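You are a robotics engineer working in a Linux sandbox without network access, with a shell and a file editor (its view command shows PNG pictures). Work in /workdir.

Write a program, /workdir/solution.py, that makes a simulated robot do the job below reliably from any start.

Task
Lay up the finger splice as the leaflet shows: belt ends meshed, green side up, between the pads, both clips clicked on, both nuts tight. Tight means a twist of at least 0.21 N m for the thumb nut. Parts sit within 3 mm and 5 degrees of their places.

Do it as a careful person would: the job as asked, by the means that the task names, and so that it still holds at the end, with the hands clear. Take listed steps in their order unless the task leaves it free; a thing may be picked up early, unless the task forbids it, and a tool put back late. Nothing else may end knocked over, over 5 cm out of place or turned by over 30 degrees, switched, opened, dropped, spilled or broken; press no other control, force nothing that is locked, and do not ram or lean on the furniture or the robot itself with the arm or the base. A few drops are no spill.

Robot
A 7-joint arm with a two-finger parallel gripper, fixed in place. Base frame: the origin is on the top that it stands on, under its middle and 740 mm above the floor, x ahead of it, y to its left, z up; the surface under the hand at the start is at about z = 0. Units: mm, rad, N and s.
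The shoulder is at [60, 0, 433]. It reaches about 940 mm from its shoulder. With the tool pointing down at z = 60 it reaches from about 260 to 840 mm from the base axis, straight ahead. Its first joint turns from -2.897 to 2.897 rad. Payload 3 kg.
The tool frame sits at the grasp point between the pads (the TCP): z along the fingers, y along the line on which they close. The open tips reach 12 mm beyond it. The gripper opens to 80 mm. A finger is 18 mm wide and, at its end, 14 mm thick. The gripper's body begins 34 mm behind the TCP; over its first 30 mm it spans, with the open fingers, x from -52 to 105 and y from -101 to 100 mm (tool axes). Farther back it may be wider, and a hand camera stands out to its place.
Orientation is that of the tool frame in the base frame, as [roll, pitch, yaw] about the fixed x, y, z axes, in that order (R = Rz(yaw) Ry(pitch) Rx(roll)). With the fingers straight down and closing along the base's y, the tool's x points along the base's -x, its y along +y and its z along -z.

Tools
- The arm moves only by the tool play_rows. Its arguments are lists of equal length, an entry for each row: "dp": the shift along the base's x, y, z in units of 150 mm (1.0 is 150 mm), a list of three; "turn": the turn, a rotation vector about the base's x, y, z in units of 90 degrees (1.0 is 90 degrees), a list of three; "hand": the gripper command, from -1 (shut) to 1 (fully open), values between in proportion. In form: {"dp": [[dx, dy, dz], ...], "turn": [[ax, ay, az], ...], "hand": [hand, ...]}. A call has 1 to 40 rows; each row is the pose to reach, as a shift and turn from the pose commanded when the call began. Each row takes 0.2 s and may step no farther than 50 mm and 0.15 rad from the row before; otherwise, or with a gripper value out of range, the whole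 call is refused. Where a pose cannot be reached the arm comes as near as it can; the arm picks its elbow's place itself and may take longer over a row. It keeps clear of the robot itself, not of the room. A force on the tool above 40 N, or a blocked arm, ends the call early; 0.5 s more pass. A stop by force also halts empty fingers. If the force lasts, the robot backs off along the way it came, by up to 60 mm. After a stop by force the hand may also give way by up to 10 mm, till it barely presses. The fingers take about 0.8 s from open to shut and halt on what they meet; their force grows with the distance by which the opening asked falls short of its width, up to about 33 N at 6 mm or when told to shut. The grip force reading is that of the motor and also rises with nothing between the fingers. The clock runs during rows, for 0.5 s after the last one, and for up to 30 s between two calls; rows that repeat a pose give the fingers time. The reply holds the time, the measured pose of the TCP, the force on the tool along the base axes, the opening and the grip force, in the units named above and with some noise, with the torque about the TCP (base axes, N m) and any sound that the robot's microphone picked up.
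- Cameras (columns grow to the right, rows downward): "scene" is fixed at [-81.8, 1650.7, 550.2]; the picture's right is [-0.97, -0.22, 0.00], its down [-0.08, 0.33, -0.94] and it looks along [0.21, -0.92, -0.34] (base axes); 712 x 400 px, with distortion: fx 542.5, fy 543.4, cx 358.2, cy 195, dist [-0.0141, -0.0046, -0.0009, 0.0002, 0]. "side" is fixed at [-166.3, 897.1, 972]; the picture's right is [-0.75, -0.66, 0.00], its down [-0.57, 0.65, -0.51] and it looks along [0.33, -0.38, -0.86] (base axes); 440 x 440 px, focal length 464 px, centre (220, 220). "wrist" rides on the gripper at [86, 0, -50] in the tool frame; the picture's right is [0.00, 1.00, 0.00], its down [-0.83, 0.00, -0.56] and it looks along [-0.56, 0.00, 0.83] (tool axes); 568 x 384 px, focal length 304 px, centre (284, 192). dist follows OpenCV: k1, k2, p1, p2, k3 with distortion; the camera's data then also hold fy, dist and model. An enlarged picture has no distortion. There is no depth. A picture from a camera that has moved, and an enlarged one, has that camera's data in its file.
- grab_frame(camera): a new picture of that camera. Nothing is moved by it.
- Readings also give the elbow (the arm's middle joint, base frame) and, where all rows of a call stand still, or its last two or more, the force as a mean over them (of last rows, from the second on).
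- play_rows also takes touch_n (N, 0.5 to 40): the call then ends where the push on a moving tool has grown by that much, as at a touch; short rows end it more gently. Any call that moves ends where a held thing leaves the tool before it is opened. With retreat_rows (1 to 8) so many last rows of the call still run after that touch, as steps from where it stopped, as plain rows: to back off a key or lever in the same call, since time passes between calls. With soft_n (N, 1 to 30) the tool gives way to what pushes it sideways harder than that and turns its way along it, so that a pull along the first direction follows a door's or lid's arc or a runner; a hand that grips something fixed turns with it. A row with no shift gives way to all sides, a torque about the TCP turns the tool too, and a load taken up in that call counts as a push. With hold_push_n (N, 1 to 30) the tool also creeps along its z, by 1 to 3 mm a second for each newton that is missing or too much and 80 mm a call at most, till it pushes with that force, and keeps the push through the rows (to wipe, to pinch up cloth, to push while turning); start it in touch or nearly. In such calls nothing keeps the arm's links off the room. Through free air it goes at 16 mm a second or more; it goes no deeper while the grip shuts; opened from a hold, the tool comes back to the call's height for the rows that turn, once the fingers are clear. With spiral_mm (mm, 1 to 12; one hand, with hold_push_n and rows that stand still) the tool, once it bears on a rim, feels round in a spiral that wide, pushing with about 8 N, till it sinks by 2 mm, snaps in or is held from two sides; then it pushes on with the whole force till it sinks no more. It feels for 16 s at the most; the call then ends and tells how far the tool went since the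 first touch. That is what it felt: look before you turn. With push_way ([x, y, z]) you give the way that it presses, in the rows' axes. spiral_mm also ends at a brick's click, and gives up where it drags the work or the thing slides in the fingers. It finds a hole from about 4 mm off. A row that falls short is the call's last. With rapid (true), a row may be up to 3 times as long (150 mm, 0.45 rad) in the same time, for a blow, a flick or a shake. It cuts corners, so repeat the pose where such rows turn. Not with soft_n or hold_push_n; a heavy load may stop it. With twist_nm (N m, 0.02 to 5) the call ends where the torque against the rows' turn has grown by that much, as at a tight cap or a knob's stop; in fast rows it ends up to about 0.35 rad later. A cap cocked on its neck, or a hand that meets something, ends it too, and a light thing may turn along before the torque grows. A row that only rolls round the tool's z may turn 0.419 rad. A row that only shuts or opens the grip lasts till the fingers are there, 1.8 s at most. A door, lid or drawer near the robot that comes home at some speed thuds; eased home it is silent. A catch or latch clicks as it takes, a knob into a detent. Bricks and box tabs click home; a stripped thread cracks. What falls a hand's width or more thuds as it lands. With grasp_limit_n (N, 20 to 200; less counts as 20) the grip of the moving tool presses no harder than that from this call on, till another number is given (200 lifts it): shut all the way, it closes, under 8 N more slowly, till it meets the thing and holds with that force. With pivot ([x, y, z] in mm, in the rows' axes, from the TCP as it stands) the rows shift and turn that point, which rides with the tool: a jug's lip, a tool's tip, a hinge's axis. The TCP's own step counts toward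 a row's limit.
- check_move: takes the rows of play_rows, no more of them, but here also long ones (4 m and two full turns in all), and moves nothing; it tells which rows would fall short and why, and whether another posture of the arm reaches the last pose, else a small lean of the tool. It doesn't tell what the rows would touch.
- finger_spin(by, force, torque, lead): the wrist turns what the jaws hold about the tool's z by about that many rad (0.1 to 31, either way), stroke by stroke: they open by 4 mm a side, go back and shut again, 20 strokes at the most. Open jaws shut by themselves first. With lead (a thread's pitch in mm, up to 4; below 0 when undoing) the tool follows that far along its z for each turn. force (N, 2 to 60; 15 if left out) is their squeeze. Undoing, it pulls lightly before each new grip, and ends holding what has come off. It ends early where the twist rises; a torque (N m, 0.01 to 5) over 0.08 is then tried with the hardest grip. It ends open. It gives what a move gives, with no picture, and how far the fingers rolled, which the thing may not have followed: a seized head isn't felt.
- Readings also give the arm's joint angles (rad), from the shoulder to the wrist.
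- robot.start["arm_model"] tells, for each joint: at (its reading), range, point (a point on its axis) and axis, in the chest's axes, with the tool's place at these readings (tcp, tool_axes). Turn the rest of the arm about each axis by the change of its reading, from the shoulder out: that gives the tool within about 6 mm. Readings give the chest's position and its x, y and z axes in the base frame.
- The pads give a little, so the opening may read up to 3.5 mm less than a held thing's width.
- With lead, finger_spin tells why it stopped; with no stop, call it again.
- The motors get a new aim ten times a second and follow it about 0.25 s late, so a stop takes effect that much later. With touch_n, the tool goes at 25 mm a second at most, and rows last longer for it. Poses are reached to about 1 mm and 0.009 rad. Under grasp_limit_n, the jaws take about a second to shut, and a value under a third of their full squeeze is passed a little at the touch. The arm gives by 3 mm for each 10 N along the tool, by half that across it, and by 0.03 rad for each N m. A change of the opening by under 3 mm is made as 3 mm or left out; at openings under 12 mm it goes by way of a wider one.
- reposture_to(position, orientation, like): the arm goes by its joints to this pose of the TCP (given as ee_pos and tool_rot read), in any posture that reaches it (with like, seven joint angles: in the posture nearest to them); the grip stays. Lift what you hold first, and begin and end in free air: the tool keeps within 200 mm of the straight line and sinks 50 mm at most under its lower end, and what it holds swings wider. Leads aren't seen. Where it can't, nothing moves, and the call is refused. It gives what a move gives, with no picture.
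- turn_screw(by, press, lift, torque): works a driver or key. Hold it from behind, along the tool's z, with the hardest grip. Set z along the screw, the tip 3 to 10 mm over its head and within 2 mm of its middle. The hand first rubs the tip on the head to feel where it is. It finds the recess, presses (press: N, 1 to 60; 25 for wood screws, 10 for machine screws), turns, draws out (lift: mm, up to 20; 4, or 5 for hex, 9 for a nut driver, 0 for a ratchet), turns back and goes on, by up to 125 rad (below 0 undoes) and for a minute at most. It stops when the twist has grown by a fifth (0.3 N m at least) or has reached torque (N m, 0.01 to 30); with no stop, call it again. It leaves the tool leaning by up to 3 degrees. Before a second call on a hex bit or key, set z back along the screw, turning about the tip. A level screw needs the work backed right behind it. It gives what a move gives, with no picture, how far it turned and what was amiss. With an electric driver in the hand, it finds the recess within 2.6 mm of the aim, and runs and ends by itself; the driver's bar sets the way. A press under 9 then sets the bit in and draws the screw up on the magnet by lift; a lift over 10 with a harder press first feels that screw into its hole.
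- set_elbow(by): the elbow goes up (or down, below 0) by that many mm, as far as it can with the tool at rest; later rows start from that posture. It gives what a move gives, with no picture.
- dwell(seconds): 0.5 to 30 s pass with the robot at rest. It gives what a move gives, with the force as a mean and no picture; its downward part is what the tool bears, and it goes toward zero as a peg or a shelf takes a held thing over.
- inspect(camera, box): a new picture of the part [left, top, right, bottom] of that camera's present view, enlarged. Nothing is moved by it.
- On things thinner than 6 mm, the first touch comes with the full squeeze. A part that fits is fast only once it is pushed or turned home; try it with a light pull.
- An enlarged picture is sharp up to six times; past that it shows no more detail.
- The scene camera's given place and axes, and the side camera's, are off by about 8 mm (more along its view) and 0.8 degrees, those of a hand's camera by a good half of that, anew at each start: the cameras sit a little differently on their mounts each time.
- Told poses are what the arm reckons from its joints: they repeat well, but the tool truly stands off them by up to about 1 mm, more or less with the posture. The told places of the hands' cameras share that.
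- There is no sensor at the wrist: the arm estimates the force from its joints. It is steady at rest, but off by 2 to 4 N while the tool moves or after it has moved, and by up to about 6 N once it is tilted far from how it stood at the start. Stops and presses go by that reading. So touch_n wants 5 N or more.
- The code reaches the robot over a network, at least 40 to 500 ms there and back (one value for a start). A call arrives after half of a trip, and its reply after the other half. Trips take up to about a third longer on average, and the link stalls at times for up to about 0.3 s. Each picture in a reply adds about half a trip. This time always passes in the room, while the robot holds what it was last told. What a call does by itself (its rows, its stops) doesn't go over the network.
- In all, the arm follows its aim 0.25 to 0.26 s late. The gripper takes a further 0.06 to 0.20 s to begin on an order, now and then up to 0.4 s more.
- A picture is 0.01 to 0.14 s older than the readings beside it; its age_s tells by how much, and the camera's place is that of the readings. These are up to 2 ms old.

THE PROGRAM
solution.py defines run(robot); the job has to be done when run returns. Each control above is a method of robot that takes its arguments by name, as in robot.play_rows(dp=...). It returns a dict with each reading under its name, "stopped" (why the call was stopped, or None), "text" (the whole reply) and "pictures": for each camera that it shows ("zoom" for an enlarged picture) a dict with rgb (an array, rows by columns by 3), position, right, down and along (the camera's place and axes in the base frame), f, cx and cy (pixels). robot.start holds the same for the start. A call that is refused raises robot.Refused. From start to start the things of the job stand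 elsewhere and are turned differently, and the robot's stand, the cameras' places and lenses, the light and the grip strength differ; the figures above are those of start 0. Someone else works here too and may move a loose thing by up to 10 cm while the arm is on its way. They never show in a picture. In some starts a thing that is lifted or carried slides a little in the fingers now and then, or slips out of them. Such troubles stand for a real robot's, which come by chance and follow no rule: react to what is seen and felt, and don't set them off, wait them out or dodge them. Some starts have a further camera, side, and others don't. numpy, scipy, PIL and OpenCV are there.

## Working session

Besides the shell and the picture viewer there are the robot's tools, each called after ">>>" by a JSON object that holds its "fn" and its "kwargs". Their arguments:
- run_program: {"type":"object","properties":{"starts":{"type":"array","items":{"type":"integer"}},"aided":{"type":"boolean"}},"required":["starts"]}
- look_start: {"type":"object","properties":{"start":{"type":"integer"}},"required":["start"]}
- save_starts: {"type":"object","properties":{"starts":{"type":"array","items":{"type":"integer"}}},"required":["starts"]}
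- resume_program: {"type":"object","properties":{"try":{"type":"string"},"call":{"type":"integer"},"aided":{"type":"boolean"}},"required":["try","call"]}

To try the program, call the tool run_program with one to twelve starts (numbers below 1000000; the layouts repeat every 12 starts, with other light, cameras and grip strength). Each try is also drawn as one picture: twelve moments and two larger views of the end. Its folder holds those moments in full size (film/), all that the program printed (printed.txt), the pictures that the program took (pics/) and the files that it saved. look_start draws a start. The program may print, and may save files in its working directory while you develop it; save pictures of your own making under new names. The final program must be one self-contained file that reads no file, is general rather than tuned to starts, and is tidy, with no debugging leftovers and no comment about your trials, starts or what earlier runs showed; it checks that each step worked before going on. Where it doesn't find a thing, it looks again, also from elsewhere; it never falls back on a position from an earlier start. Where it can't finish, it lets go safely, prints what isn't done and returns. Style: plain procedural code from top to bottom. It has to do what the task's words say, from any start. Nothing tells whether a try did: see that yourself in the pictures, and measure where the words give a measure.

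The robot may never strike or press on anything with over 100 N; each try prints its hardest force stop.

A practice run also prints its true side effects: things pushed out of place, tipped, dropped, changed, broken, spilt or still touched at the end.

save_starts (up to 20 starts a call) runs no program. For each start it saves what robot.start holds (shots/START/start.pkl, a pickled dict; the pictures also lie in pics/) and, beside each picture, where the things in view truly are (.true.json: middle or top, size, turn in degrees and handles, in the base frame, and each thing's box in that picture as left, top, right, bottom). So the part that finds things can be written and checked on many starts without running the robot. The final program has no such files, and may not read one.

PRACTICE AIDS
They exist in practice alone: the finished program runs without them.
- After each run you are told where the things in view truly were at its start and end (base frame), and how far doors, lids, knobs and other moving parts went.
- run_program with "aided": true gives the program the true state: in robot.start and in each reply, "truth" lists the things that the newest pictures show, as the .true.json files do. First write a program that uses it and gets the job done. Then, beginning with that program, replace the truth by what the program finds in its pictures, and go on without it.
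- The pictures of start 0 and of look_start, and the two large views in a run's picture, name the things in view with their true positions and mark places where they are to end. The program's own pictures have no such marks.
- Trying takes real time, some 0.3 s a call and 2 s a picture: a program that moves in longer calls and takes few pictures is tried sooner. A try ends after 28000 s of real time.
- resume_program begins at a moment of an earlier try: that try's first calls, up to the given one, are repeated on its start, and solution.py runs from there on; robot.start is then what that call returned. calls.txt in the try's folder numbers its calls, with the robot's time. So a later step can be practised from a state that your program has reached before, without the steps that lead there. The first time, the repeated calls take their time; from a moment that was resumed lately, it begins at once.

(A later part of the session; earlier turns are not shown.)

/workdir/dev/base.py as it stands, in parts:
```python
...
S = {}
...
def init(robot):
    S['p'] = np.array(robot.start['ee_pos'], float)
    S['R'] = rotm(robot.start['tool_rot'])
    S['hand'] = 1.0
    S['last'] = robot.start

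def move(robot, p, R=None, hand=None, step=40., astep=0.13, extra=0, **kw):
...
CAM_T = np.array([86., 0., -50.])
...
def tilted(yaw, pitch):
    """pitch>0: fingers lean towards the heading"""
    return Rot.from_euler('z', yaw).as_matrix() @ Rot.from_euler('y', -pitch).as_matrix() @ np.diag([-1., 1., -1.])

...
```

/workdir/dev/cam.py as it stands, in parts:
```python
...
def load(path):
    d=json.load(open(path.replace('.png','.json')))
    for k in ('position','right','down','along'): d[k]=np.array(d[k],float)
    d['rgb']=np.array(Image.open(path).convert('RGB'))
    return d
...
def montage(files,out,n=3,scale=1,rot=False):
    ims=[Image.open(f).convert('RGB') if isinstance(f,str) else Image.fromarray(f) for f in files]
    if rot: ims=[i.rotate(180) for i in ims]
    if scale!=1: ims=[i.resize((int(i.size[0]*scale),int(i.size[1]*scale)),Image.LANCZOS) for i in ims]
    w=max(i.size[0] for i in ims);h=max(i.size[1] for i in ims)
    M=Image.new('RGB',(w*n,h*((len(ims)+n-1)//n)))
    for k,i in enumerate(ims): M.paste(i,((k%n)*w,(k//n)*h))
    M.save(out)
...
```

View /workdir/pics/m.png

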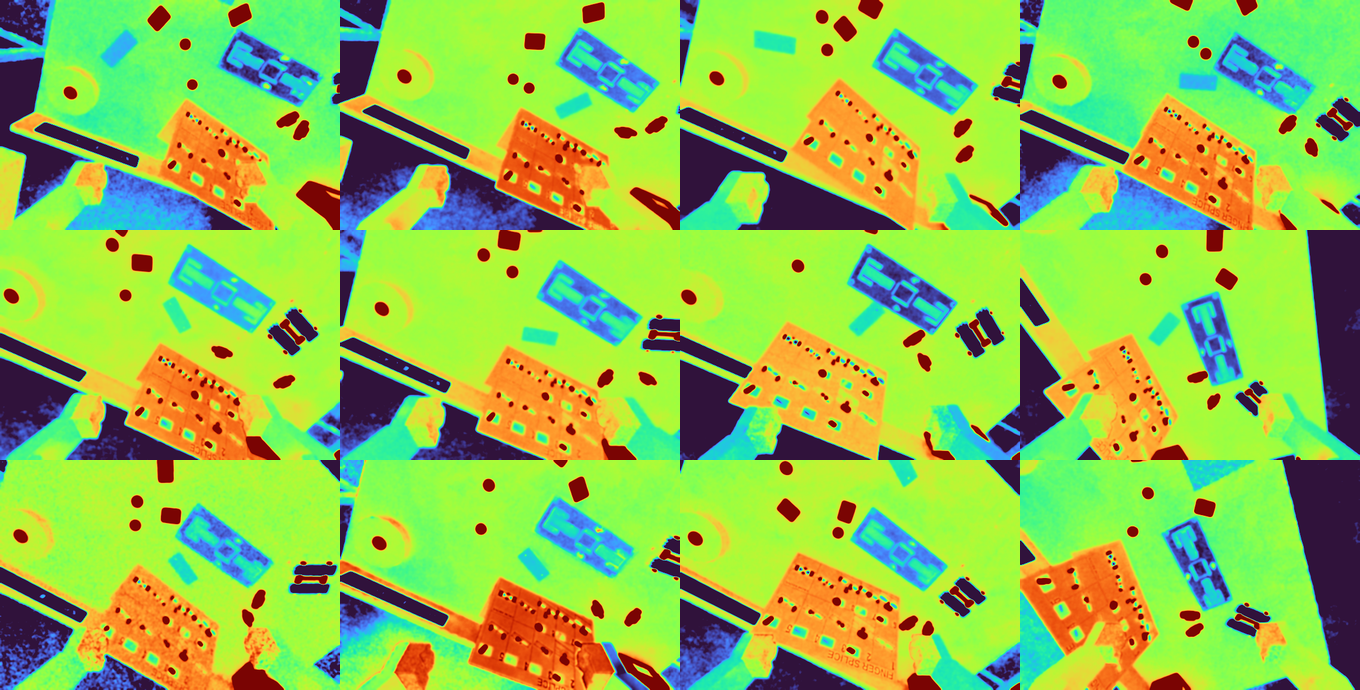

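```bash
cd /workdir; ls; ls dev runs; cat dev/base.py; cat dev/cam.py; cat dev/geo.py
```

```text
dev
pics
runs
shots
solution.py
start0
dev:
ba0.py
ba1.py
ba2.py
base.py
cam.py
geo.py

runs:
002_start1
003_start1
004_start1
005_start1
006_start1
007_start2
008_start0
008_start1
008_start10
008_start11
008_start2
008_start3
008_start4
008_start5
008_start6
008_start7
008_start8
008_start9
import numpy as np, cv2, pickle
from scipy.spatial.transform import Rotation as Rot

S = {}

def rotm(rpy):
    return Rot.from_euler('xyz', rpy).as_matrix()

def down(yaw):
    """tool pointing down; yaw 0: tool x = -base x"""
    return Rot.from_euler('z', yaw).as_matrix() @ np.diag([-1., 1., -1.])

def init(robot):
    S['p'] = np.array(robot.start['ee_pos'], float)
    S['R'] = rotm(robot.start['tool_rot'])
    S['hand'] = 1.0
    S['last'] = robot.start

def move(robot, p, R=None, hand=None, step=40., astep=0.13, extra=0, **kw):
    p = np.array(p, float)
    R = S['R'] if R is None else R
    hand = S['hand'] if hand is None else hand
    d = p - S['p']; w = Rot.from_matrix(R @ S['R'].T).as_rotvec()
    n = int(max(1, np.ceil(np.linalg.norm(d) / step), np.ceil(np.linalg.norm(w) / astep)))
    fr = [(i + 1) / n for i in range(n)] + [1.] * extra
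    r = robot.play_rows(dp=[(d * f / 150).tolist() for f in fr], turn=[(w * f / (np.pi / 2)).tolist() for f in fr], hand=[hand] * len(fr), **kw)
    S['p'] = p; S['R'] = R; S['hand'] = hand; S['last'] = r
    if r['stopped']:
        S['p'] = np.array(r['ee_pos'], float); S['R'] = rotm(r['tool_rot'])
    return r

CAM_T = np.array([86., 0., -50.])
CAM_A = np.array([-0.5615, 0., 0.8274])

def tilted(yaw, pitch):
    """pitch>0: fingers lean towards the heading"""
    return Rot.from_euler('z', yaw).as_matrix() @ Rot.from_euler('y', -pitch).as_matrix() @ np.diag([-1., 1., -1.])

def look(robot, target, yaw, pitch, dist):
    R = tilted(yaw, pitch)
    p = np.array(target, float) - R @ CAM_A * dist - R @ CAM_T
    r = move(robot, p, R, extra=1)
    e = np.array(r['ee_pos']) - p
    if np.linalg.norm(e) > 3 or r['stopped']:
        print('short', p, r['text'])
    return r

def pix(c, P):
    d = np.array(P, float) - c['position']
    z = d @ c['along']
    return np.array([c['cx'] + c['f'] * (d @ c['right']) / z, c['cy'] + c['f'] * (d @ c['down']) / z])

def zoom(robot, c, P, k):
    u, v = pix(c, P)
    w, h = 568 / k, 384 / k
    l = np.clip(u - w / 2, 0, 568 - w); t = np.clip(v - h / 2, 0, 384 - h)
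    return robot.inspect(camera='wrist', box=[int(l), int(t), int(l + w), int(t + h)])['pictures']['zoom']
import json, numpy as np, cv2
from PIL import Image
def load(path):
    d=json.load(open(path.replace('.png','.json')))
    for k in ('position','right','down','along'): d[k]=np.array(d[k],float)
    d['rgb']=np.array(Image.open(path).convert('RGB'))
    return d
def back(c,u,v,z):
    d=c['along']+c['right']*(u-c['cx'])/c['f']+c['down']*(v-c['cy'])/c['f']
    return c['position']+d*(z-c['position'][2])/d[2]
def proj(c,P):
    d=np.array(P,float)-c['position']
    z=d@c['along']
    return np.stack([c['cx']+c['f']*(d@c['right'])/z,c['cy']+c['f']*(d@c['down'])/z],-1)
def montage(files,out,n=3,scale=1,rot=False):
    ims=[Image.open(f).convert('RGB') if isinstance(f,str) else Image.fromarray(f) for f in files]
    if rot: ims=[i.rotate(180) for i in ims]
    if scale!=1: ims=[i.resize((int(i.size[0]*scale),int(i.size[1]*scale)),Image.LANCZOS) for i in ims]
    w=max(i.size[0] for i in ims);h=max(i.size[1] for i in ims)
    M=Image.new('RGB',(w*n,h*((len(ims)+n-1)//n)))
    for k,i in enumerate(ims): M.paste(i,((k%n)*w,(k//n)*h))
    M.save(out)
from scipy.spatial.transform import Rotation as Rot
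def fix(c,t,r):
    M=np.stack([c['right'],c['down'],c['along']],1);c=dict(c)
    c['position']=c['position']+M@t;M=M@Rot.from_rotvec(r).as_matrix()
    c['right'],c['down'],c['along']=M.T
    return c
def rect(c,ctr,yaw,z,w,h,s):
    x,y=np.meshgrid((np.arange(int(w*s))+.5)/s-w/2,h/2-(np.arange(int(h*s))+.5)/s)
    P=np.stack([ctr[0]+x*np.cos(yaw)-y*np.sin(yaw),ctr[1]+x*np.sin(yaw)+y*np.cos(yaw),0*x+z],-1)
    uv=(proj(c,P)-.5).astype(np.float32)
    return cv2.remap(c['rgb'],uv[...,0],uv[...,1],cv2.INTER_CUBIC)
import numpy as np, cv2, itertools
from scipy.spatial import ConvexHull
from scipy.spatial.transform import Rotation as Rot

def slab(x0,x1,y0,y1,z0,z1,c=0.):
    pts=[]
    for x,sx in ((x0,1),(x1,-1)):
        for y,sy in ((y0,1),(y1,-1)):
            for z,sz in ((z0,1),(z1,-1)):
                if c: pts+= [(x,y+sy*c,z+sz*c),(x+sx*c,y,z+sz*c),(x+sx*c,y+sy*c,z)]
                else: pts.append((x,y,z))
    return np.array(pts,float)
def lathe(x,y,prof,n=24):
    a=np.arange(n)*2*np.pi/n
    return np.concatenate([np.c_[x+r*np.cos(a),y+r*np.sin(a),np.full(n,z)] for r,z in prof])
def rail(x0,x1,sec):
    return np.array([(x,y,z) for x in (x0,x1) for y,z in sec],float)
def topo(pts):
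    eq=ConvexHull(pts).equations
    pl=[]
    for e in eq:
        if not any(np.abs(e-q).max()<1e-4 for q in pl): pl.append(e)
    pl=np.array(pl)
    on=np.abs(pts@pl[:,:3].T+pl[:,3])<1e-4
    both=on.T.astype(int)@on.astype(int)
    E=[]
    for i,j in zip(*np.nonzero(np.triu(both,1)>=2)):
        v=np.nonzero(on[:,i]&on[:,j])[0]
        E.append((v[0],v[-1],i,j))
    return pl,E
def build(solids,step=2.5):
    planes=[];I=[];J=[];F=[];N1=[];N2=[];off=0;own=[]
    for k,p in enumerate(solids):
        pl,E=topo(p);planes.append(pl)
        for a,b,i,j in E:
            L=np.linalg.norm(p[a]-p[b]); n=max(1,int(L/step))
            for f in (np.arange(n)+.5)/n:
                I.append(a+off);J.append(b+off);F.append(f);N1.append(pl[i,:3]);N2.append(pl[j,:3]);own.append(k)
        off+=len(p)
    V=np.concatenate(solids);I=np.array(I);J=np.array(J);F=np.array(F)[:,None]
    T=V[J]-V[I];T/=np.linalg.norm(T,axis=1)[:,None]
    return dict(planes=planes,I=I,J=J,F=F,P=V[I]*(1-F)+V[J]*F,T=T,N1=np.array(N1),N2=np.array(N2),own=np.array(own))
def hidden(planes,P,eye,grow=-0.05):
    D=eye-P;out=np.zeros(len(P),bool)
    for pl in planes:
        a=P@pl[:,:3].T+pl[:,3]-grow;b=D@pl[:,:3].T
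        t=-a/np.where(np.abs(b)<1e-9,1e-9,b)
        lo=np.where(b<0,t,0).max(1).clip(0);hi=np.where(b>=0,t,1).min(1)
        out|=lo<hi
    return out
def seen(m,eye):
    D=eye-m['P'];D/=np.linalg.norm(D,axis=1)[:,None]
    a=(D*m['N1']).sum(1);b=(D*m['N2']).sum(1)
    crease=(m['N1']*m['N2']).sum(1)<0.87
    ok=((a>0)!=(b>0))|((a>0)&crease)
    idx=np.nonzero(ok)[0]
    return idx[~hidden(m['planes'],m['P'][idx],eye)]
def match(img,uv,n,rad):
    s=np.arange(-rad-1,rad+1.01,0.5)
    t=np.c_[-n[:,1],n[:,0]]
    prof=0
    for k in (-1.5,0,1.5):
        q=(uv[:,None]+n[:,None]*s[None,:,None]+t[:,None]*k-0.5).astype(np.float32)
        prof=prof+cv2.remap(img,q[...,0],q[...,1],cv2.INTER_LINEAR,borderMode=cv2.BORDER_REPLICATE)/3
    g=np.linalg.norm(prof[:,2:]-prof[:,:-2],axis=2);s=s[1:-1]
    c=g[:,1:-1];pk=(c>=g[:,:-2])&(c>g[:,2:])
    sc=np.where(pk,np.sqrt(c)*np.exp(-.5*(s[1:-1]/(.6*rad))**2),0)
    i=sc.argmax(1)+1;r=np.arange(len(uv))
    a,b,c=g[r,i-1],g[r,i],g[r,i+1]
    d=s[i]+.5*.5*(a-c)/np.minimum(a-2*b+c,-1e-6)
    return d,np.where(sc.max(1)>0,b,0)
```

```bash
cd /workdir; cat dev/ba1.py; cat dev/ba2.py; cat solution.py
```

```text
import sys,glob; sys.path.insert(0,'dev')
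from cam import *
from geo import *
from scipy.optimize import least_squares
def jig(d):
    g=lambda k:d[k]
    s=[slab(-g('L'),g('L'),-g('W'),g('W'),g('z0'),g('zp'),g('cp'))]
    for sx in (1,-1):
        s.append(slab(g('xs0'),g('xs1'),-g('ys'),g('ys'),g('zp'),g('zs'),g('cs'))*[sx,1,1])
        s.append(slab(g('xd0'),g('xd1'),-g('yd'),g('yd'),g('zp'),g('zd'),g('cd'))*[sx,1,1])
        s.append(slab(g('xl0'),g('xl1'),-g('yl'),g('yl'),g('zp'),g('zl'),g('cl'))*[sx,1,1])
        s.append(rail(-g('xw'),g('xw'),[(g('ywc'),g('zp')),(g('ywo'),g('zp')),(g('ywo'),g('zw')),(g('ywi'),g('zw')),(g('ywc'),g('zwc'))])*[1,sx,1])
        s.append(lathe(0,sx*g('yt'),[(g('rc'),g('zp')),(g('rc'),g('zc')-1.5),(g('rc')-1.5,g('zc'))]))
        s.append(lathe(0,sx*g('yt'),[(g('rt'),g('zc')),(g('rt'),g('zt')-1.5),(g('rtt'),g('zt'))]))
        for sy in (1,-1):
            s.append(rail(g('xb0'),g('xb1'),[(g('yc'),g('zp')),(g('ybo'),g('zp')),(g('ybo'),g('zb')),(g('ybi'),g('zb')),(g('yc'),g('zbc'))])*[sx,sy,1])
            s.append(lathe(sx*g('xp'),sy*g('yp'),[(g('rp'),g('zb')),(g('rp'),g('zpc')),(g('rpt'),g('zpin'))],16))
    return s
D={'xb0': 103.66, 'xb1': 141.87, 'ybo': 31.84, 'ybi': 21.98, 'zb': 35.45, 'yc': 20.03, 'zbc': 32.38, 'xp': 119.35, 'yp': 27.4, 'zpin': 43.25, 'xs0': 142.41, 'xs1': 149.72, 'ys': 31.82, 'zs': 31.5, 'xw': 27.41, 'ywo': 28.91, 'ywi': 21.98, 'zw': 35.46, 'zp': 14.86, 'ywc': 20.04, 'zwc': 32.4, 'yt': 47.0, 'zt': 64.13, 'xd0': 44.98, 'xd1': 141.8, 'yd': 13.73, 'zd': 24.67, 'xl0': 28.2, 'xl1': 31.2, 'yl': 19.6, 'zl': 17.8, 'L': 169.74, 'W': 62.65, 'zc': 37.61, 'z0': 5.0, 'cp': 0.8, 'cs': 1.18, 'cd': 0.78, 'cl': 0.6, 'rc': 7.79, 'rt': 3.89, 'rtt': 2.93, 'rp': 2.47, 'rpt': 1.25, 'zpc': 41.5}
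K=list(D)
if __name__=='__main__':
    f=sorted(glob.glob('runs/004_start1/pics/*.png'))[3:23]
    cams=[(load(x),i//4,x) for i,x in enumerate(f) if 'zoom' in x]
    for c,_,_ in cams: c['img']=cv2.GaussianBlur(np.sqrt(c['rgb'].astype(np.float32))*16,(0,0),0.7)
    NV=5
    E0=np.array([[0.08,-0.13,-0.04,-1.12,0.81,-0.85],[-0.11,-0.15,0.26,-0.96,0.66,0.33],[-0.06,-0.1,0.06,-0.34,0.53,0.66],[-0.16,0.43,-0.14,0.05,-0.09,-0.04],[0.26,-0.04,-0.15,-1.15,1.28,0.51]])*[1,1,1,.001,.001,.001];x=np.r_[481.03,228.04,np.radians(44.63),-.72,1.19,-4.53,np.radians([-.01,-.22,.3]),E0.ravel(),[D[k] for k in K]]
    def camof(x,c,v):
        M=np.stack([c['right'],c['down'],c['along']],1);e=x[9+6*v:15+6*v]
        R=Rot.from_euler('z',x[2]).as_matrix()
        return R.T@(c['position']+M@x[3:6]+e[:3]-[x[0],x[1],0]),R.T@Rot.from_rotvec(e[3:]).as_matrix()@M@Rot.from_rotvec(x[6:9]).as_matrix()
    def pr(c,e,M,P):
        q=(P-e)@M;return np.array([c['cx'],c['cy']])+c['f']*q[:,:2]/q[:,2:]
    for it,rad in enumerate((3,3,2,2,2,2)):
        d=dict(zip(K,x[9+6*NV:]));m=build(jig(d),2.);O=[]
        for c,v,_ in cams:
            e,M=camof(x,c,v);i=seen(m,e);uv=pr(c,e,M,m['P'][i]);t=pr(c,e,M,m['P'][i]+m['T'][i])-uv
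            n=np.c_[-t[:,1],t[:,0]];n/=np.linalg.norm(n,axis=1)[:,None]
            ok=(uv>5).all(1)&(uv<[563,379]).all(1);i,uv,n=i[ok],uv[ok],n[ok]
            dd,g=match(c['img'],uv,n,rad);ok=g>2
            O.append((i[ok],(uv+n*dd[:,None])[ok],n[ok],np.minimum(g[ok]/10,1)))
        def res(x):
            V=np.concatenate(jig(dict(zip(K,x[9+6*NV:]))));P=V[m['I']]*(1-m['F'])+V[m['J']]*m['F'];out=[]
            for (c,v,_),(i,uv,n,w) in zip(cams,O):
                out.append(((pr(c,*camof(x,c,v),P[i])-uv)*n).sum(1)*w)
            e=x[9:9+6*NV].reshape(-1,6)
            pri=np.r_[(e[:,:3]/.4).ravel(),(e[:,3:]/.0015).ravel(),(x[9+6*NV+K.index('xp')]-122)*100,(x[9+6*NV:]-[D[k] for k in K])/30]
            return np.concatenate(out),pri
        for _ in range(3):
            r0,p0=res(x);w=1/np.sqrt(1+(r0/(rad/5))**2)*0.5
            Jm=[]
            for k in range(len(x)):
                y=x.copy();y[k]+=1e-5;r1,p1=res(y);Jm.append(np.r_[(r1-r0)*w,p1-p0]/1e-5)
            x=x-np.linalg.lstsq(np.array(Jm).T,np.r_[r0*w,p0],rcond=None)[0]
        print(rad,np.median(np.abs(r0)),len(r0))
    np.set_printoptions(precision=2,suppress=True)
    print(x[:2],np.degrees(x[2]),x[3:6],np.degrees(x[6:9]));print(x[9:9+6*NV].reshape(-1,6)*[1,1,1,1000,1000,1000])
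    print({k:round(float(v),2) for k,v in zip(K,x[9+6*NV:])})
    m=build(jig(dict(zip(K,x[9+6*NV:]))),1.);out=[]
    for c,v,_ in [cams[k] for k in (3,4,9,10)]:
        e,M=camof(x,c,v);im=cv2.resize(c['rgb'],None,fx=1.6,fy=1.6)
        for u in pr(c,e,M,m['P'][seen(m,e)])*1.6:
            if 0<=u[0]<im.shape[1] and 0<=u[1]<im.shape[0]: im[int(u[1]),int(u[0])]=(255,0,0)
        out.append(im)
    montage(out,'pics/m.png',2)
import sys,glob; sys.path.insert(0,'dev')
from cam import *
from geo import *
np.set_printoptions(precision=2,suppress=True)
L=lambda n:fix(load('runs/004_start1/pics/%03d_zoom.png'%n),[-1.22,1.33,-11.09],np.radians([-.01,-.13,.18]))
def clip(d): return [slab(-d['bw'],d['bw'],-d['bl'],d['bl'],6,d['bt'],d['bc']),slab(-d['fw'],d['fw'],-d['fl'],d['fl'],d['f0'],6.01+d['f1'],d['fc']),slab(-d['hw'],d['hw'],-d['hl'],d['hl'],d['h0'],d['ht'],d['hc'])]
def pad(d): return [slab(-d['l'],d['l'],-d['w'],d['w'],0,d['h'],d['c'])]
def plate(d): return [slab(-d['w'],d['w'],-d['l'],d['l'],0,d['h'])]+[lathe(0,s*d['y'],[(d['r'],d['h']),(d['r'],d['h']+.01)]) for s in (1,-1)]
def nut(d): return [lathe(0,0,[(d['R'],0),(d['R'],d['h'])]),lathe(0,0,[(d['r'],d['h']),(d['r'],d['h']+.01)])]
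def belt(d):
    p=2*d['w']/3.5;pr=lambda q:np.array([(x,y,z) for x,y in q for z in (0,5.)])
    s=[slab(-79,d['root'],-d['w'],d['w'],0,5)]
    for k in range(3):
        y=d['w']-p*(k+.5);s.append(pr([(d['root'],y-p/2),(d['root'],y+p/2),(d['tip'],y+d['b']),(d['tip'],y-d['b'])]))
    s.append(pr([(d['root'],-d['w']),(d['root'],-d['w']+p/2),(d['tip'],-d['w']+d['b']),(d['tip'],-d['w'])]))
    return s
def fit(fn,D,ns,p0,R0,rads=(20,12,8,5,3,2,2)):
    K=list(D);cams=[L(n) for n in ns]
    for c in cams: c['img']=cv2.GaussianBlur(np.sqrt(c['rgb'].astype(np.float32))*16,(0,0),0.8)
    nv=len(ns);x=np.r_[p0,0,np.zeros(2*nv),[D[k] for k in K]];o=4+2*nv
    def camof(x,c,v):
        M=np.stack([c['right'],c['down'],c['along']],1);R=Rot.from_euler('z',x[3]).as_matrix()@R0
        return R.T@(c['position']+M[:,:2]@x[4+2*v:6+2*v]-x[:3]),R.T@M
    def pr(c,e,M,P):
        q=(P-e)@M;return np.array([c['cx'],c['cy']])+c['f']*q[:,:2]/q[:,2:]
    for rad in rads:
        m=build(fn(dict(zip(K,x[o:]))),.7);O=[]
        for v,c in enumerate(cams):
            e,M=camof(x,c,v);i=seen(m,e);uv=pr(c,e,M,m['P'][i]);t=pr(c,e,M,m['P'][i]+m['T'][i])-uv
            n=np.c_[-t[:,1],t[:,0]];n/=np.linalg.norm(n,axis=1)[:,None]
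            ok=(uv>5).all(1)&(uv<[563,379]).all(1);i,uv,n=i[ok],uv[ok],n[ok]
            dd,g=match(c['img'],uv,n,rad);ok=g>2
            O.append((i[ok],(uv+n*dd[:,None])[ok],n[ok],np.minimum(g[ok]/15,1)))
        def res(x):
            V=np.concatenate(fn(dict(zip(K,x[o:]))));P=V[m['I']]*(1-m['F'])+V[m['J']]*m['F']
            out=[((pr(c,*camof(x,c,v),P[i])-uv)*n).sum(1)*w for v,(c,(i,uv,n,w)) in enumerate(zip(cams,O))]
            return np.concatenate(out),np.r_[(x[2]-p0[2])*10,x[4:o]/.5,(x[o:]-[D[k] for k in K])*(100 if rad>6 else 1)]
        for _ in range(4):
            r0,q0=res(x);w=1/np.sqrt(1+(r0/(rad/4))**2)*0.5;Jm=[]
            for k in range(len(x)):
                y=x.copy();y[k]+=1e-5;r1,p1=res(y);Jm.append(np.r_[(r1-r0)*w,p1-q0]/1e-5)
            x=x-np.linalg.lstsq(np.array(Jm).T,np.r_[r0*w,q0],rcond=None)[0]
    print(fn.__name__,np.median(np.abs(r0)).round(2),x[:3],np.degrees(x[3]).round(1),x[4:o],{k:round(float(v),2) for k,v in zip(K,x[o:])})
    m=build(fn(dict(zip(K,x[o:]))),.4);c=cams[0];e,M=camof(x,c,0);im=c['rgb'].copy()
    for u in pr(c,e,M,m['P'][seen(m,e)]):
        if 0<=u[0]<im.shape[1] and 0<=u[1]<im.shape[0]: im[int(u[1]),int(u[0])]=(0,0,255)
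    return im
Z=lambda a:Rot.from_euler('z',a,degrees=True).as_matrix()
out=[]
DC=dict(bw=9,bl=36,bt=15,bc=.3,fw=8,fl=18.5,f0=0,f1=0,fc=1.2,hw=8,hl=18,h0=15,ht=29,hc=2)
for ns,c,a in (((36,40),(726,391,9),33),((43,47),(726,276,9),-24)):
    R=Z(a)@Rot.from_euler('y',90,degrees=True).as_matrix()
    out.append(fit(clip,DC,ns,np.array(c)-R@[0,0,14.5],R))
out.append(fit(plate,dict(w=25,l=62,h=12,y=48,r=4.7),(50,54),(568,98,0),Z(14)))
out.append(fit(nut,dict(R=14.5,h=18,r=4.3),(57,61),(459,-42,0),Z(14)))
out.append(fit(pad,dict(l=28,w=20,h=10,c=1.5),(64,68),(287,198,0),Z(-92)))
out.append(fit(belt,dict(w=20,root=47,tip=79,b=.5),(32,33),(688,529,14),Z(-102),(8,5,3,2,2)))
montage(out,'pics/m.png',3)
import numpy as np, cv2, pickle
from scipy.spatial.transform import Rotation as Rot

S = {}

def rotm(rpy):
    return Rot.from_euler('xyz', rpy).as_matrix()

def down(yaw):
    """tool pointing down; yaw 0: tool x = -base x"""
    return Rot.from_euler('z', yaw).as_matrix() @ np.diag([-1., 1., -1.])

def init(robot):
    S['p'] = np.array(robot.start['ee_pos'], float)
    S['R'] = rotm(robot.start['tool_rot'])
    S['hand'] = 1.0
    S['last'] = robot.start

def move(robot, p, R=None, hand=None, step=40., astep=0.13, extra=0, **kw):
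    p = np.array(p, float)
    R = S['R'] if R is None else R
    hand = S['hand'] if hand is None else hand
    d = p - S['p']; w = Rot.from_matrix(R @ S['R'].T).as_rotvec()
    n = int(max(1, np.ceil(np.linalg.norm(d) / step), np.ceil(np.linalg.norm(w) / astep)))
    fr = [(i + 1) / n for i in range(n)] + [1.] * extra
    r = robot.play_rows(dp=[(d * f / 150).tolist() for f in fr], turn=[(w * f / (np.pi / 2)).tolist() for f in fr], hand=[hand] * len(fr), **kw)
    S['p'] = p; S['R'] = R; S['hand'] = hand; S['last'] = r
    if r['stopped']:
        S['p'] = np.array(r['ee_pos'], float); S['R'] = rotm(r['tool_rot'])
    return r

CAM_T = np.array([86., 0., -50.])
CAM_A = np.array([-0.5615, 0., 0.8274])

def tilted(yaw, pitch):
    """pitch>0: fingers lean towards the heading"""
    return Rot.from_euler('z', yaw).as_matrix() @ Rot.from_euler('y', -pitch).as_matrix() @ np.diag([-1., 1., -1.])

def look(robot, target, yaw, pitch, dist):
    R = tilted(yaw, pitch)
    p = np.array(target, float) - R @ CAM_A * dist - R @ CAM_T
    r = move(robot, p, R, extra=1)
    e = np.array(r['ee_pos']) - p
    if np.linalg.norm(e) > 3 or r['stopped']:
        print('short', p, r['text'])
    return r

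def pix(c, P):
    d = np.array(P, float) - c['position']
    z = d @ c['along']
    return np.array([c['cx'] + c['f'] * (d @ c['right']) / z, c['cy'] + c['f'] * (d @ c['down']) / z])

def zoom(robot, c, P, k):
    u, v = pix(c, P)
    w, h = 568 / k, 384 / k
    l = np.clip(u - w / 2, 0, 568 - w); t = np.clip(v - h / 2, 0, 384 - h)
    return robot.inspect(camera='wrist', box=[int(l), int(t), int(l + w), int(t + h)])['pictures']['zoom']

def run(robot):
    init(robot)
    rad = np.radians
    move(robot, S['p'] * [1, 1, 0] + [0, 0, 480])
    az = [-55, -15, 25, 65]
    if S['p'][1] > 100: az = az[::-1]
    for a in az:
        R = tilted(rad(a), rad(-12))
        p = np.array([60 + 250 * np.cos(rad(a)), 250 * np.sin(rad(a)), 620]) - R @ CAM_T
        r = move(robot, p, R, extra=1)
        print(a, np.round(np.array(r['ee_pos']) - p, 1), r['joint angles'])
        robot.grab_frame(camera='wrist')
```

View /workdir/start0/pics/000_side.png

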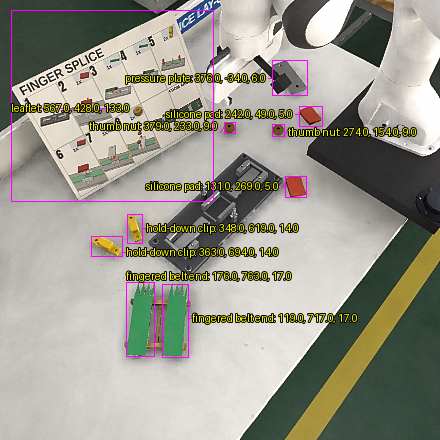

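```bash
cd /workdir; ls shots/0 shots/0/pics; python3 - <<'E'
import json,glob,pickle,numpy as np
t=json.load(open(glob.glob('shots/1/pics/*scene.true.json')[0]))
print(json.dumps(t)[:1500])
for s in range(12):
    T={}
    for f in glob.glob(f'shots/{s}/pics/*.true.json'):
        t=json.load(open(f))
        t=t if isinstance(t,list) else t.get('things',t)
        for o in t:
            c=o.get('middle',o.get('top'))
            T[(o['name'],tuple(np.round(c).astype(int)))]=o
    st=pickle.load(open(f'shots/{s}/start.pkl','rb'))
    print(s,np.round(st['ee_pos']),list(st['pictures']),' | '.join(f"{k[0].split()[-1]} {k[1][0]},{k[1][1]},{k[1][2]} {o.get('turn',o.get('yaw'))}{' T' if o.get('tilt',0)>45 else ''}" for k,o in sorted(T.items())))
print(st['arm_model'])
E
```

```text
shots/0:
pics
start.pkl

shots/0/pics:
000_scene.json
000_scene.png
000_scene.true.json
000_side.json
000_side.png
000_side.true.json
000_wrist.json
000_wrist.png
000_wrist.true.json
{"time_s": 0.0, "things": [{"name": "fingered belt end", "centre": [616.0, 545.0, 17.0], "size": [158.0, 40.0, 5.0], "yaw": -102.0, "tilt": 0, "foot_top_z": [14.0, 19.0], "box": [317, 276, 346, 342]}, {"name": "silicone pad", "centre": [287.0, 198.0, 5.0], "size": [56.0, 40.0, 10.0], "yaw": -92.0, "tilt": 0, "foot_top_z": [0.0, 10.0], "box": [418, 194, 443, 209]}, {"name": "fingered belt end", "centre": [688.0, 529.0, 17.0], "size": [158.0, 40.0, 5.0], "yaw": -102.0, "tilt": 0, "foot_top_z": [14.0, 19.0], "box": [263, 279, 296, 345]}, {"name": "silicone pad", "centre": [319.0, 9.0, 5.0], "size": [56.0, 40.0, 10.0], "yaw": -107.0, "tilt": 0, "foot_top_z": [0.0, 10.0], "box": [381, 170, 397, 181]}, {"name": "pressure plate", "centre": [568.0, 98.0, 6.0], "size": [50.0, 124.0, 12.0], "yaw": 14.0, "tilt": 0, "foot_top_z":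 [0.0, 12.0], "box": [282, 186, 324, 212]}, {"name": "hold-down clip", "centre": [726.0, 391.0, 9.0], "size": [18.0, 72.0, 29.0], "yaw": 33.0, "tilt": 90, "foot_top_z": [0.0, 18.0], "box": [233, 257, 265, 282]}, {"name": "thumb nut", "centre": [459.0, -42.0, 9.0], "size": [30.0, 30.0, 18.0], "yaw": -121.0, "tilt": 0, "foot_top_z": [0.0, 18.0], "box": [327, 168, 338, 177]}, {"name": "hold-down clip", "centre": [726.0, 276.0, 9.0], "size": [18.0, 72.0, 29.0], "yaw": -24.0, "tilt": 90, "foot_top_z": [0.0, 18.0], "box": [231, 229, 251, 254]}, {"name": "thumb nut", "centre": [415.0, -87.0, 9.0], "size": [30.0, 30.0, 18.0], "yaw": -151.0, "tilt": 0, "foot_top_z": [0.0,AttributeError: 'NoneType' object has no attribute 'rint'

The above exception was the direct cause of the following exception:

Traceback (most recent call last):
  File "<stdin>", line 11, in <module>
TypeError: loop of ufunc does not support argument 0 of type NoneType which has no callable rint method
```

```bash
cd /workdir; python3 - <<'E'
import sys,glob; sys.path.insert(0,'dev')
from cam import *
f=[sorted(glob.glob(f'runs/008_start{s}/pics/*wrist.png')) for s in (0,6)]
print(f[0])
montage([x for g in f for x in g[-4:][::1]],'pics/m.png',4,0.8)
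E
```

```text
['runs/008_start0/pics/000_wrist.png', 'runs/008_start0/pics/003_wrist.png', 'runs/008_start0/pics/006_wrist.png', 'runs/008_start0/pics/008_wrist.png', 'runs/008_start0/pics/010_wrist.png']
```

```bash
cd /workdir; python3 - <<'E'
import json,glob,pickle,numpy as np
for s in range(12):
    T={}
    for f in glob.glob(f'shots/{s}/pics/*.true.json'):
        t=json.load(open(f))['things']
        for o in t:
            c=o['centre']
            T[(o['name'],tuple(np.round(c).astype(int)))]=o
    st=pickle.load(open(f'shots/{s}/start.pkl','rb'))
    print(s,np.round(st['ee_pos']),list(st['pictures']),' | '.join(f"{k[0].split()[-1]} {k[1][0]},{k[1][1]} {o.get('yaw'):.0f}{' T' if o.get('tilt',0)>45 else ''}" for k,o in sorted(T.items())))
print(st['arm_model'])
print(st.keys())
E
```

```text
0 [273. 325. 288.] ['scene', 'wrist', 'side'] end 119,717 -51 | end 176,763 -51 | clip 348,619 -118 | clip 363,694 -77 | leaflet 567,428 -101 | plate 376,-34 65 | pad 131,269 -39 | pad 242,49 158 | nut 274,154 -57 | nut 379,233 -58
1 [517.   2. 359.] ['scene', 'wrist', 'side'] end 616,545 -102 | end 688,529 -102 | clip 726,276 -24 T | clip 726,391 33 T | leaflet 739,-7 -136 | plate 568,98 14 | pad 287,198 -92 | pad 319,9 -107 | nut 415,-87 -151 | nut 459,-42 -121
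2 [483. -47. 336.] ['scene', 'wrist', 'side'] end 559,470 -121 | end 622,432 -121 | clip 709,267 -134 T | clip 834,274 -135 | leaflet 641,-87 -146 | plate 258,-286 -25 | pad 239,20 -132 | pad 277,-66 -153 | nut 229,-123 -108 | nut 320,-137 162
3 [539. 104. 317.] ['scene', 'wrist', 'side'] end 680,431 -141 | end 727,374 -141 | clip 681,221 45 T | clip 807,302 -80 T | leaflet 668,-120 -140 | plate 435,-66 161 | pad 187,-52 -128 | pad 243,128 -162 | nut 308,-50 -165 | nut 353,-21 -142
4 [365. 321. 332.] ['scene', 'wrist', 'side'] rest 613,305 -146 | end 585,331 -146 | end 626,269 -146 | clip 623,47 -34 T | clip 820,270 16 T | plate 445,-78 -75 | pad 137,-175 -143 | pad 256,-143 -110 | nut 186,-212 158 | nut 334,-225 -170
5 [421. 347. 302.] ['scene', 'wrist', 'side'] rest 646,406 -108 | end 608,409 -108 | end 679,386 -108 | clip 775,190 50 T | clip 818,344 -46 T | plate 540,-26 155 | pad 193,31 -14 | pad 225,-55 -113 | nut 243,-138 -168 | nut 311,-67 -105
6 [ 491. -222.  312.] ['scene', 'wrist', 'side'] end 598,355 -154 | end 630,288 -154 | clip 576,98 -158 | clip 680,125 108 T | leaflet 612,-234 -135 | plate 464,-50 30 | pad 143,-133 68 | pad 191,23 -119 | nut 98,-221 137 | nut 244,-213 -133
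7 [-80. 326. 301.] ['scene', 'wrist', 'side'] end 131,784 -109 | end 201,760 -109 | clip 369,687 -95 | clip 432,738 -81 T | plate 372,382 -131 | pad 78,310 -125 | pad 192,77 -101 | nut 290,155 -4 | nut 414,133 -124
8 [371. 392. 336.] ['scene', 'wrist', 'side'] end 590,573 -111 | end 659,547 -111 | clip 633,301 -136 | clip 715,413 -94 T | plate 508,109 -106 | pad 186,142 -155 | pad 268,229 -96 | nut 281,13 -167 | nut 375,-5 -123
9 [483.  52. 293.] ['scene', 'wrist', 'side'] end 757,-105 -146 | end 799,-166 -146 | clip 687,-305 -158 | clip 714,-389 61 T | plate 374,-372 -110 | pad 144,-150 -54 | pad 230,-246 -151 | nut 119,-271 -162 | nut 152,-337 -151
10 [502. 167. 296.] ['scene', 'wrist', 'side'] rest 626,457 -124 | end 591,470 -124 | end 652,429 -124 | clip 766,171 -77 T | clip 840,309 50 T | leaflet 747,-69 -132 | plate 521,-31 115 | pad 211,109 -139 | pad 319,153 -168 | nut 239,-109 -149 | nut 354,-172 -146
11 [476.  95. 307.] ['scene', 'wrist', 'side'] end 754,-261 177 | end 758,-187 177 | clip 674,-435 167 | clip 767,-414 30 T | plate 271,-24 -109 | pad 64,-331 171 | pad 219,-228 107 | nut 5,-230 -7 | nut 233,-297 177
{'at': [0.18343, -0.16162, 0.04241, 2.61398, 0.00942, 0.68836, 0.21869], 'range': [[-2.86234, 2.86234], [-1.72788, 1.72788], [-2.86234, 2.86234], [0.10472, 3.03687], [-2.86234, 2.86234], [-0.57596, 3.12414], [-3.64774, 2.07694]], 'point': [[60.0, 0.0, 0.0], [60.0, 0.0, 0.0], [10.0, -9.3, 311.9], [89.3, 9.0, 325.2], [389.8, 76.1, 81.3], [389.8, 76.1, 81.3], [475.8, 95.1, -25.7]], 'axis': [[0.0, 0.0, 1.0], [-0.1824, 0.9832, 0.0], [-0.1582, -0.0294, 0.987], [-0.2234, 0.9747, -0.0068], [0.6209, 0.1369, -0.7718], [-0.2163, 0.9763, -0.0008], [0.0009, -0.0006, -1.0]], 'slides': [False, False, False, False, False, False, False], 'tcp': [475.9, 95.0, -125.7], 'tool_axes':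 [[-1.0, 0.0007, -0.0009], [0.0007, 1.0, -0.0006], [0.0009, -0.0006, -1.0]]}
dict_keys(['stopped', 'text', 'time', 'ee_pos', 'tool_rot', 'ft_force', 'ft_torque', 'grip_width', 'grasp_force', 'joint angles', 'elbow', 'chest position', 'chest axes', 'pictures', 'arm_model'])
```

View /workdir/pics/m.png

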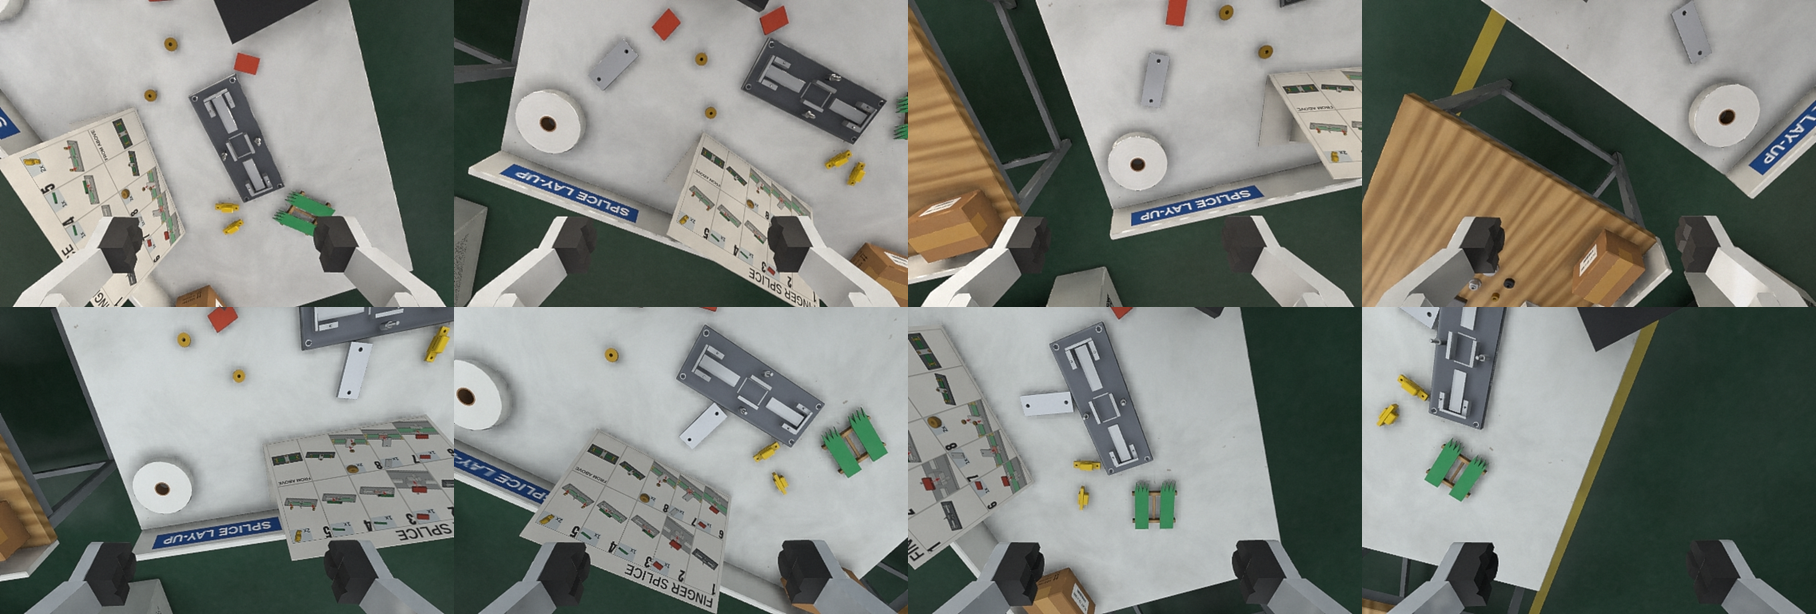

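```bash
cd /workdir; cp dev/base.py solution.py; cat >> solution.py <<'E'

def run(robot):
    init(robot)
    rad = np.radians
    az = [-65, -22, 21, 64]
    if S['p'][1] > 100: az = az[::-1]
    r = move(robot, S['p'] * [1, 1, 0] + [0, 0, 450], hand=-1.)
    out = []
    for k, a in enumerate(az):
        R = tilted(rad(a), rad(-17))
        p = np.array([60 + 270 * np.cos(rad(a)), 270 * np.sin(rad(a)), 670]) - R @ CAM_T
        r = robot.reposture_to(position=p.tolist(), orientation=Rot.from_matrix(R).as_euler('xyz').tolist(), like=[rad(a), -0.3, 0, 1.6, 0, 1.4, 0])
        if k == 0: print(np.round(np.array(r['ee_pos']) - p, 1), r['joint angles'], r['time'])
        out.append(robot.grab_frame(camera='wrist'))
    pickle.dump(out, open('survey.pkl', 'wb'))
E
```

```text
(no output)
```

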